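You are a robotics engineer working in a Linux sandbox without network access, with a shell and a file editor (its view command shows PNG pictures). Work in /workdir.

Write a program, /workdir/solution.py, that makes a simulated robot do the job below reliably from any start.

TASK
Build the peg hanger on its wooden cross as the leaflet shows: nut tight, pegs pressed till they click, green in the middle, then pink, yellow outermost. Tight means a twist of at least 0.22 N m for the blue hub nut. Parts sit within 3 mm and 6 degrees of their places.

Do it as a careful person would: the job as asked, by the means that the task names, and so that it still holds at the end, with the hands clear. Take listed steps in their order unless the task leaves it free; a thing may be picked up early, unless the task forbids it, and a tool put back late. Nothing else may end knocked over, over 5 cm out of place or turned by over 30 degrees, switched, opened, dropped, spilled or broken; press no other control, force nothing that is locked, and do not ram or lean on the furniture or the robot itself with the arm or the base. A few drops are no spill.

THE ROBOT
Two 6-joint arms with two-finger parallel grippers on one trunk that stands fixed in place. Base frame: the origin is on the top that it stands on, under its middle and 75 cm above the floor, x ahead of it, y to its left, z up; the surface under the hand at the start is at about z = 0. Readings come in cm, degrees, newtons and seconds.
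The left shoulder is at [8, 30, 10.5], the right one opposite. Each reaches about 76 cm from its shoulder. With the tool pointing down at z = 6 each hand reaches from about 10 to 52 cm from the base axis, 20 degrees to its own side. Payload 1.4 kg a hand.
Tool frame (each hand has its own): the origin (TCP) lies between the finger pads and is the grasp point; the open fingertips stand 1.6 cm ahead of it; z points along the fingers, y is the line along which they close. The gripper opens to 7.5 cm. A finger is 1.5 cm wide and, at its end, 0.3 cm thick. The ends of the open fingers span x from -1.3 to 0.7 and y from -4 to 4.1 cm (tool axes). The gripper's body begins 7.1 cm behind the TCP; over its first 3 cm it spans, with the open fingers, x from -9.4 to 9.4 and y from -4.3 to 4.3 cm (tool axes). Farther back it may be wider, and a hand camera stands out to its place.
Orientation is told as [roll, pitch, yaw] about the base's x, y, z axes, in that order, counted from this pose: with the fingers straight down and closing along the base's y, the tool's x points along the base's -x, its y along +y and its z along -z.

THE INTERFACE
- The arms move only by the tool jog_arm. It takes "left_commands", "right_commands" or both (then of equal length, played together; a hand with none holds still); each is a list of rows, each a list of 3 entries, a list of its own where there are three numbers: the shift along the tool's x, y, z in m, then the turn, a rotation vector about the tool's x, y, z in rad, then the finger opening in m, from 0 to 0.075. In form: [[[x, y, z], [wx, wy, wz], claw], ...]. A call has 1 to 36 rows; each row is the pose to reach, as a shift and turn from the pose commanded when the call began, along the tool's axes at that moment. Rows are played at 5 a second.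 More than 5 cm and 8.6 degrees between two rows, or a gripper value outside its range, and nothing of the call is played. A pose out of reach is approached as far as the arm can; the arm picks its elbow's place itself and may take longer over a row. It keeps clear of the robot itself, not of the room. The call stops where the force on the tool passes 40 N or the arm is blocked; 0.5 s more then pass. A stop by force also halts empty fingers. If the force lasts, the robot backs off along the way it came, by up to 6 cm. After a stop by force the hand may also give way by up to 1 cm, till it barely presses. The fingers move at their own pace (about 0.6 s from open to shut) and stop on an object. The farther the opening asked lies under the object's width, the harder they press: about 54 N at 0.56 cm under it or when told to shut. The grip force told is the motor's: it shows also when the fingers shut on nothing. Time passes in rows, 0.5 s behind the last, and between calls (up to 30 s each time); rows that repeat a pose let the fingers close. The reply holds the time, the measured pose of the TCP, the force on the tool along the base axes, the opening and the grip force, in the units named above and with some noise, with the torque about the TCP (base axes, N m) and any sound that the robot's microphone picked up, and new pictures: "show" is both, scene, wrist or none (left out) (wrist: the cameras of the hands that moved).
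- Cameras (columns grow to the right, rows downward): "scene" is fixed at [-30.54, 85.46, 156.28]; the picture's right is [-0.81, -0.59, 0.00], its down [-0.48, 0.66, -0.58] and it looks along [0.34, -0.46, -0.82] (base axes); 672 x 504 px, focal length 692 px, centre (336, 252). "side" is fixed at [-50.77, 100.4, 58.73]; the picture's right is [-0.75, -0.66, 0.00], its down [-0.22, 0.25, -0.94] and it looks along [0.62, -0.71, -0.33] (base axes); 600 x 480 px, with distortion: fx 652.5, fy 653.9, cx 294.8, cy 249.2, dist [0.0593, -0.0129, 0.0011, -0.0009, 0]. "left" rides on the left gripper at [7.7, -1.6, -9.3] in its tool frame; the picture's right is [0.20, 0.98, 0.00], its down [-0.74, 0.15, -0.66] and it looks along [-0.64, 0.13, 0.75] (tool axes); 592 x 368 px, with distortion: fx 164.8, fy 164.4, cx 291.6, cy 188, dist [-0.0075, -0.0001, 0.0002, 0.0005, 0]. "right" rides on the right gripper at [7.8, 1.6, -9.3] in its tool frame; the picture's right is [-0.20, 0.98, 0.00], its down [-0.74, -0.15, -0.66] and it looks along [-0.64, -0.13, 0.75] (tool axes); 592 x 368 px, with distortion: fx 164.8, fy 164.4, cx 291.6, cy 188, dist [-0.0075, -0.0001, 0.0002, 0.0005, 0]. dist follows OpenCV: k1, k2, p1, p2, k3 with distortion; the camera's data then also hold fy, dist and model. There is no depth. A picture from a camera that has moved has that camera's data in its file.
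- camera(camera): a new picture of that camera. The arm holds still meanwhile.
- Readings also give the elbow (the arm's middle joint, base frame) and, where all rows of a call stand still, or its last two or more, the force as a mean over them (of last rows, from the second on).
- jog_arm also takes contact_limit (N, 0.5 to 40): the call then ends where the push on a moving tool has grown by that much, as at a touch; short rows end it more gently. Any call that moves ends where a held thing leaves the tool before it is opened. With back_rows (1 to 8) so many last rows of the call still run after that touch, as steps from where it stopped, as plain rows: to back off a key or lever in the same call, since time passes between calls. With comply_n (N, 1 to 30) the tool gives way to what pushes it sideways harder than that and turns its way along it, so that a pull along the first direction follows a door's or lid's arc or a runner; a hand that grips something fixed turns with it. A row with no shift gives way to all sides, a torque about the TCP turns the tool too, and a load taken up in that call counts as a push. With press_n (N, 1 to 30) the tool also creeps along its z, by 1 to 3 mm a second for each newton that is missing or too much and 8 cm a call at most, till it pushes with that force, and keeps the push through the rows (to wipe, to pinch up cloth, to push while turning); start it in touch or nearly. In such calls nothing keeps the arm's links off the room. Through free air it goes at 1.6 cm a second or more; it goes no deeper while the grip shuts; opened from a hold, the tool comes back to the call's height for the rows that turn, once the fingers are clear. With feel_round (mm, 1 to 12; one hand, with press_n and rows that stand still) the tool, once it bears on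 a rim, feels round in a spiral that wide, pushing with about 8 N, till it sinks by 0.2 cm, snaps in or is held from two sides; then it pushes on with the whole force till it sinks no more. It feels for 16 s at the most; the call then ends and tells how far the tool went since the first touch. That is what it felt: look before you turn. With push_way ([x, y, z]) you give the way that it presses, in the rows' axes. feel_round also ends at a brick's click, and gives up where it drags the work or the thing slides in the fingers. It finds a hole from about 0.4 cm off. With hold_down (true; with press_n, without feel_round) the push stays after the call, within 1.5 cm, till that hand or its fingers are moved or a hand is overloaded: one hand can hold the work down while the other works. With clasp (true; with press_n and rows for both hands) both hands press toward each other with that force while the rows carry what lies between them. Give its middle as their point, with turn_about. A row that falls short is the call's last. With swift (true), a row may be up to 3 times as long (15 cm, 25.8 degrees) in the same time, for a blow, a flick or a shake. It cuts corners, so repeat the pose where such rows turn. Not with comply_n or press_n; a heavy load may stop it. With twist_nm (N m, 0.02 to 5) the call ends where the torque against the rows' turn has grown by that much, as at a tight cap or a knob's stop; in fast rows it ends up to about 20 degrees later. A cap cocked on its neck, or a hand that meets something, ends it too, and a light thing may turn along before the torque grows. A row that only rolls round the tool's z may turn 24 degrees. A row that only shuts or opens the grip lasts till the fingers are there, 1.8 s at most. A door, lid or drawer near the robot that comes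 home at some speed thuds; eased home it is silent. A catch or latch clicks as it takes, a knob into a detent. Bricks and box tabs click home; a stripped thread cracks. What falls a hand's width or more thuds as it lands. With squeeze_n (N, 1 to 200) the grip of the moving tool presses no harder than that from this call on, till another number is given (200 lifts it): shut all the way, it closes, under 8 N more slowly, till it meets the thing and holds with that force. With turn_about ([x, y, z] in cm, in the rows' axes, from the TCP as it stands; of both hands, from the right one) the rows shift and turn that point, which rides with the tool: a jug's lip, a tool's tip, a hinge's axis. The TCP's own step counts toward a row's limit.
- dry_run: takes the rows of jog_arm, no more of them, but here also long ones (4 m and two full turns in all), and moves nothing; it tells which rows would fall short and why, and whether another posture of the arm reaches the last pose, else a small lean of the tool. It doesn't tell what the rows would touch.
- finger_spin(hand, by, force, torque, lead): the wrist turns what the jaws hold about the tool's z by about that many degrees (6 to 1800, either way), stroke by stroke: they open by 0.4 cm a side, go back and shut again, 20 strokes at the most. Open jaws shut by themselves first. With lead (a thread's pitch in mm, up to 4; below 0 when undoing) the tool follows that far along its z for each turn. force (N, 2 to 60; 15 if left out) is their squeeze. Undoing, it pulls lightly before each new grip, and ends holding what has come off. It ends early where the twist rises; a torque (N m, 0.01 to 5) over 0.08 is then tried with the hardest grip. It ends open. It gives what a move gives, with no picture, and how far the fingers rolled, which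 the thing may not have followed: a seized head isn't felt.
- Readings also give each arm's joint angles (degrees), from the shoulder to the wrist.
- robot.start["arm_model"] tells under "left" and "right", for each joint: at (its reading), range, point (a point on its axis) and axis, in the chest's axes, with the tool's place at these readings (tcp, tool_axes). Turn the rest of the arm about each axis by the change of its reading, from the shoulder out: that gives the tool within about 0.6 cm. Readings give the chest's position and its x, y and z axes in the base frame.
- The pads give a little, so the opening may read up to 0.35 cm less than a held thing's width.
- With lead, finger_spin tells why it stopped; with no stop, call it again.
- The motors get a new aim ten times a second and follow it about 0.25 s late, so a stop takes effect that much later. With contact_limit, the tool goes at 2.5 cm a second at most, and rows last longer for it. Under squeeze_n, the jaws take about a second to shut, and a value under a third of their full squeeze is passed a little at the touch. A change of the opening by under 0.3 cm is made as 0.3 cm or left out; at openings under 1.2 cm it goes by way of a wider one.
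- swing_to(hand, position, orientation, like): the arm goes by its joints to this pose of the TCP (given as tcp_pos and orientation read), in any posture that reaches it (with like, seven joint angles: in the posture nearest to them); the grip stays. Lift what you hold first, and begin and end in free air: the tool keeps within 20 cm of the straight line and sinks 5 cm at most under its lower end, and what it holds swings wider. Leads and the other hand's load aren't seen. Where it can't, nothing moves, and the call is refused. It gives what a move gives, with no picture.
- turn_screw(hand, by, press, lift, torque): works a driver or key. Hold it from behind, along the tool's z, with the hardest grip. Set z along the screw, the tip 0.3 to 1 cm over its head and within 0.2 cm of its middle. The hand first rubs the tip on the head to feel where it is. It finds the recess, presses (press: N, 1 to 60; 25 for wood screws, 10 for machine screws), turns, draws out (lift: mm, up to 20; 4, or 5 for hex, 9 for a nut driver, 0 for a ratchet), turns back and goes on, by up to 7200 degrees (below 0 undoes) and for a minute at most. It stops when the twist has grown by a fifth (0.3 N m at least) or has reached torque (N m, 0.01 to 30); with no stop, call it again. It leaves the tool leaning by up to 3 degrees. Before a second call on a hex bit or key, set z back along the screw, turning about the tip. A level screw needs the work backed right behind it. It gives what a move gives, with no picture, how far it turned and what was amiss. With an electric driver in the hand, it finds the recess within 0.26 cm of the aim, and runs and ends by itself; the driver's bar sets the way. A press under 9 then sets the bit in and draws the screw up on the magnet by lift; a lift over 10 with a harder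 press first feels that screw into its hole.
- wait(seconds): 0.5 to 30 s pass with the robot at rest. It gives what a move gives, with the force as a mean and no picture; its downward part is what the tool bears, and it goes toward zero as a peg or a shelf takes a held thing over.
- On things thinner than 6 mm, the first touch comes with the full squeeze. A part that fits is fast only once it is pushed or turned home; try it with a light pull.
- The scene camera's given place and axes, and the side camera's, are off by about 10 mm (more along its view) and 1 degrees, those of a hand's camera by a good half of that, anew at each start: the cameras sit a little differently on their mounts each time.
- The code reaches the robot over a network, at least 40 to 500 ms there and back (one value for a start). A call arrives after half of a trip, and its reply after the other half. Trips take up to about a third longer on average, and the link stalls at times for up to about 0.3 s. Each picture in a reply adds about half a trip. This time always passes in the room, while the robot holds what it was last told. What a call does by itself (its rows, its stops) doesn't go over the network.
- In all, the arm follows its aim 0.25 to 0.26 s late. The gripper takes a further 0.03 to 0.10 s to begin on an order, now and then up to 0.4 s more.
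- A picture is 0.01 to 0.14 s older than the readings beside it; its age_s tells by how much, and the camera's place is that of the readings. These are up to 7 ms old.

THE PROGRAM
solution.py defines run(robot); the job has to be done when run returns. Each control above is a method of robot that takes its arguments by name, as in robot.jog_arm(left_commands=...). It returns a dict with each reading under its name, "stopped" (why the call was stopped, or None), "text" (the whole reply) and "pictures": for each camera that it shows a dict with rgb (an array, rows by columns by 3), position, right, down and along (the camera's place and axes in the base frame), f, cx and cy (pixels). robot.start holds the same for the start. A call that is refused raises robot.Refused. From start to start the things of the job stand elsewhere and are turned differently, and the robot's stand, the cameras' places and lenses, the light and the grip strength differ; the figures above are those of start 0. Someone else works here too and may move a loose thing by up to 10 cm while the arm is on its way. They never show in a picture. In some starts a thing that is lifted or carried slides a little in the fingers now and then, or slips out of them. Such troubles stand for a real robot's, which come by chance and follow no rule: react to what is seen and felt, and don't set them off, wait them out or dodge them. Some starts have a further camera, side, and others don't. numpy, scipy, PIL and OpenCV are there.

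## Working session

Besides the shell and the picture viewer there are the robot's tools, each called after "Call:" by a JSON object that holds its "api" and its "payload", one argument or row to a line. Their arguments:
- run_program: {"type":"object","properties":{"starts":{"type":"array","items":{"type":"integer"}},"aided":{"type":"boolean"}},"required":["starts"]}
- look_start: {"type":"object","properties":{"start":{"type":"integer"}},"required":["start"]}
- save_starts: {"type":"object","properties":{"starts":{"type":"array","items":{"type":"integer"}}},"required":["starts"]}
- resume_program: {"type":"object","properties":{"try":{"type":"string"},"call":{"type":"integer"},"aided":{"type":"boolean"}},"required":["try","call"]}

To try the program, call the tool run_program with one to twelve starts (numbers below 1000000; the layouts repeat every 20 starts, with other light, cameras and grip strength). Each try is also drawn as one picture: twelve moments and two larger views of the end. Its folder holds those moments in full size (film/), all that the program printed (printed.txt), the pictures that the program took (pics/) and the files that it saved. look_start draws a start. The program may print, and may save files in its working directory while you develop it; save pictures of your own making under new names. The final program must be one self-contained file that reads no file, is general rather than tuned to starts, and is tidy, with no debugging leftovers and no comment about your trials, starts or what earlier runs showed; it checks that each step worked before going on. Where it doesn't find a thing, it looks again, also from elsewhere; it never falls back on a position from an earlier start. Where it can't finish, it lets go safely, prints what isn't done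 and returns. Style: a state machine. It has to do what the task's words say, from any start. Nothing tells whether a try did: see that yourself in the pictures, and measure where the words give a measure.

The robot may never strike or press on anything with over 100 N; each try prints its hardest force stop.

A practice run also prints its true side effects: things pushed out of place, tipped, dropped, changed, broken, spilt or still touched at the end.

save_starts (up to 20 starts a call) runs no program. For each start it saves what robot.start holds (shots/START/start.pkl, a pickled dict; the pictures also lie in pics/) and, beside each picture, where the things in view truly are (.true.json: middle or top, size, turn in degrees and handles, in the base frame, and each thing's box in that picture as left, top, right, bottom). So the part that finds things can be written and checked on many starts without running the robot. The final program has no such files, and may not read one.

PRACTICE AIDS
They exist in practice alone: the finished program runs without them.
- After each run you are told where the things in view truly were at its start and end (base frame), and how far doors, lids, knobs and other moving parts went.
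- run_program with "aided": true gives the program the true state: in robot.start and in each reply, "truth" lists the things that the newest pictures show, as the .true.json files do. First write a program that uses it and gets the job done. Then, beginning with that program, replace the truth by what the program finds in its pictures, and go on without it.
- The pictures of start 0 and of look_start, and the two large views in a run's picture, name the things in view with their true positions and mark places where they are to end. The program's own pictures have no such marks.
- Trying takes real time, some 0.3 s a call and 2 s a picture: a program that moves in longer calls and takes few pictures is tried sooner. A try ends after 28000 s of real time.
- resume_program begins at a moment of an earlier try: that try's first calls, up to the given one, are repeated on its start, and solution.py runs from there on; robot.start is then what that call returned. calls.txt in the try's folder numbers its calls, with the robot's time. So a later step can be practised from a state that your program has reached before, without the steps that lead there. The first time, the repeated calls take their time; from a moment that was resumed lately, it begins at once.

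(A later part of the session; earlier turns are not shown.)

View /tmp/ends_025.png

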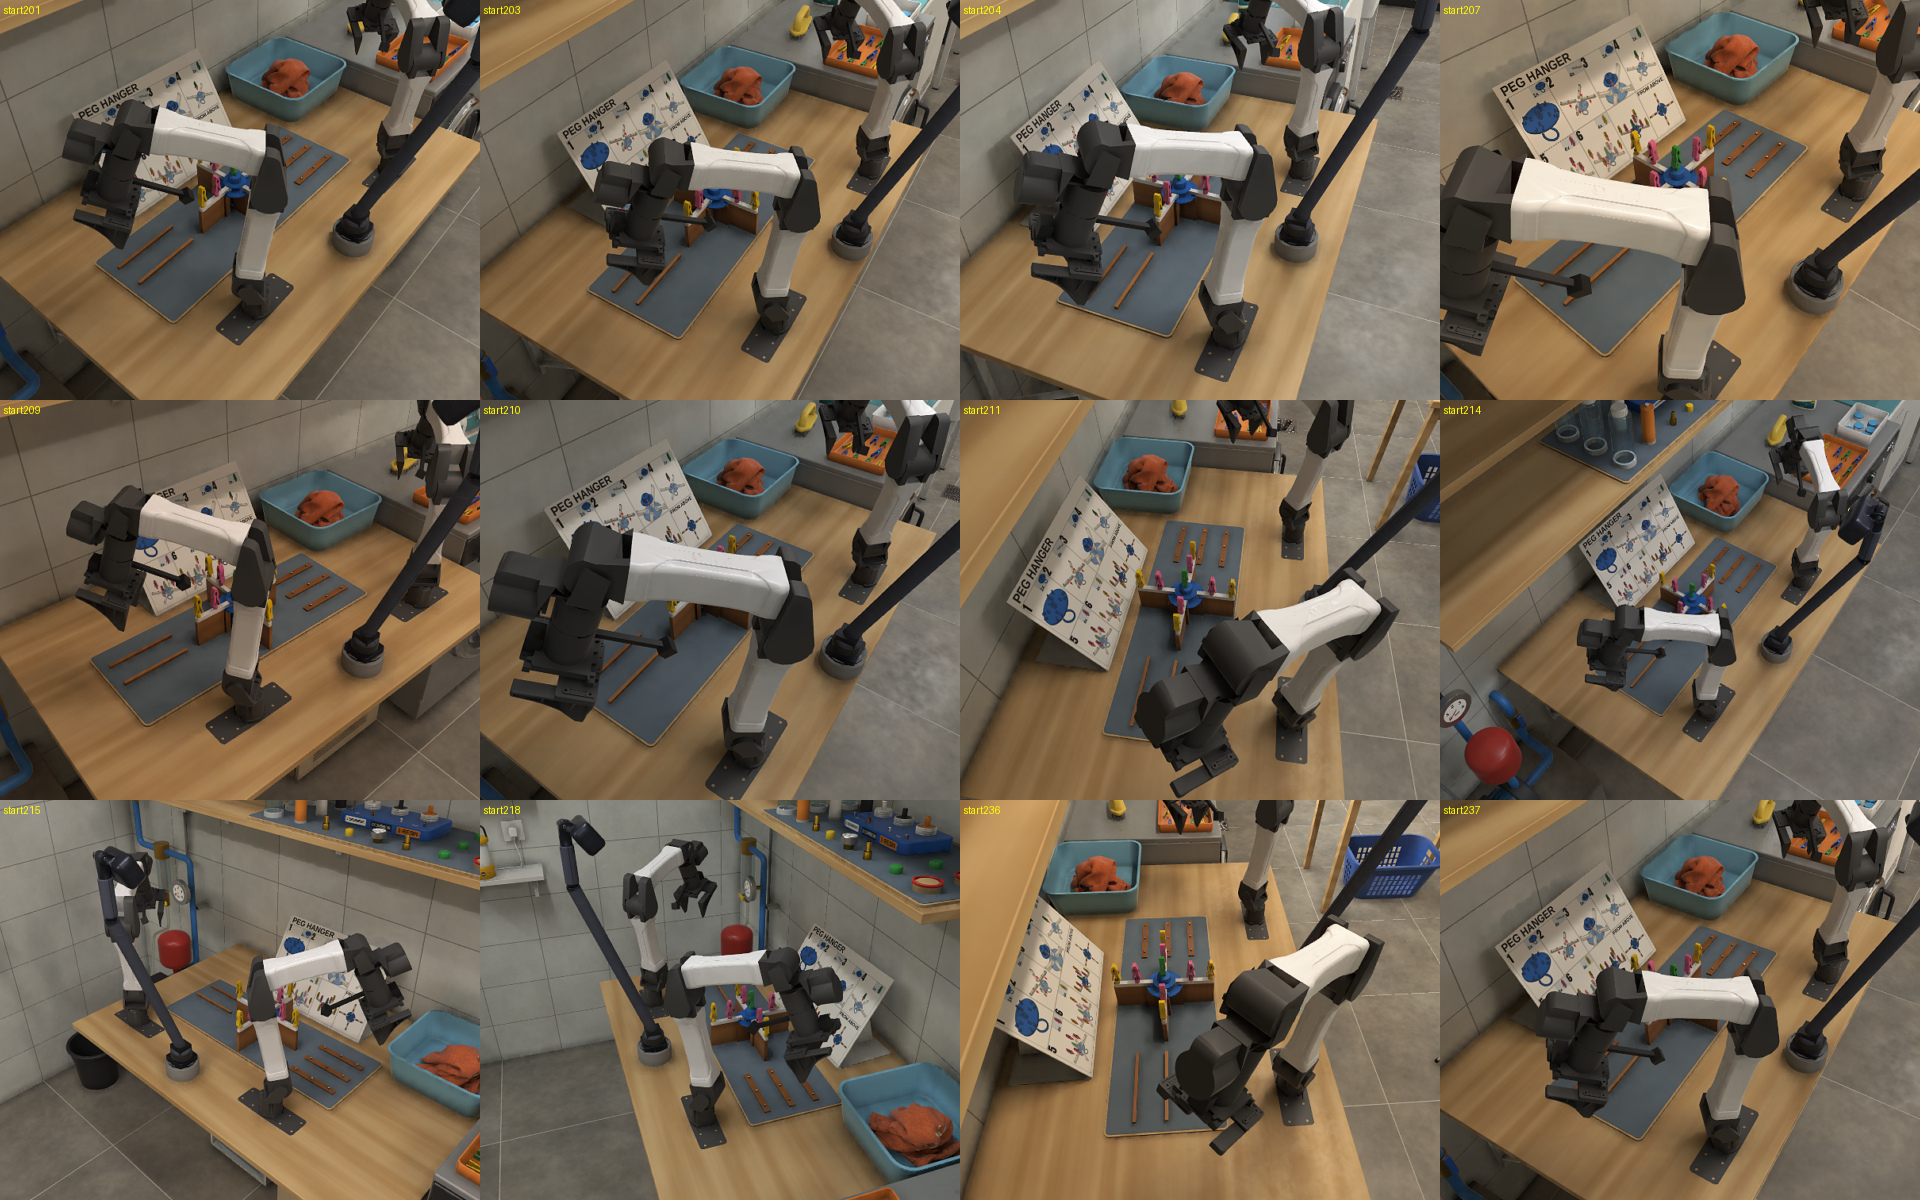

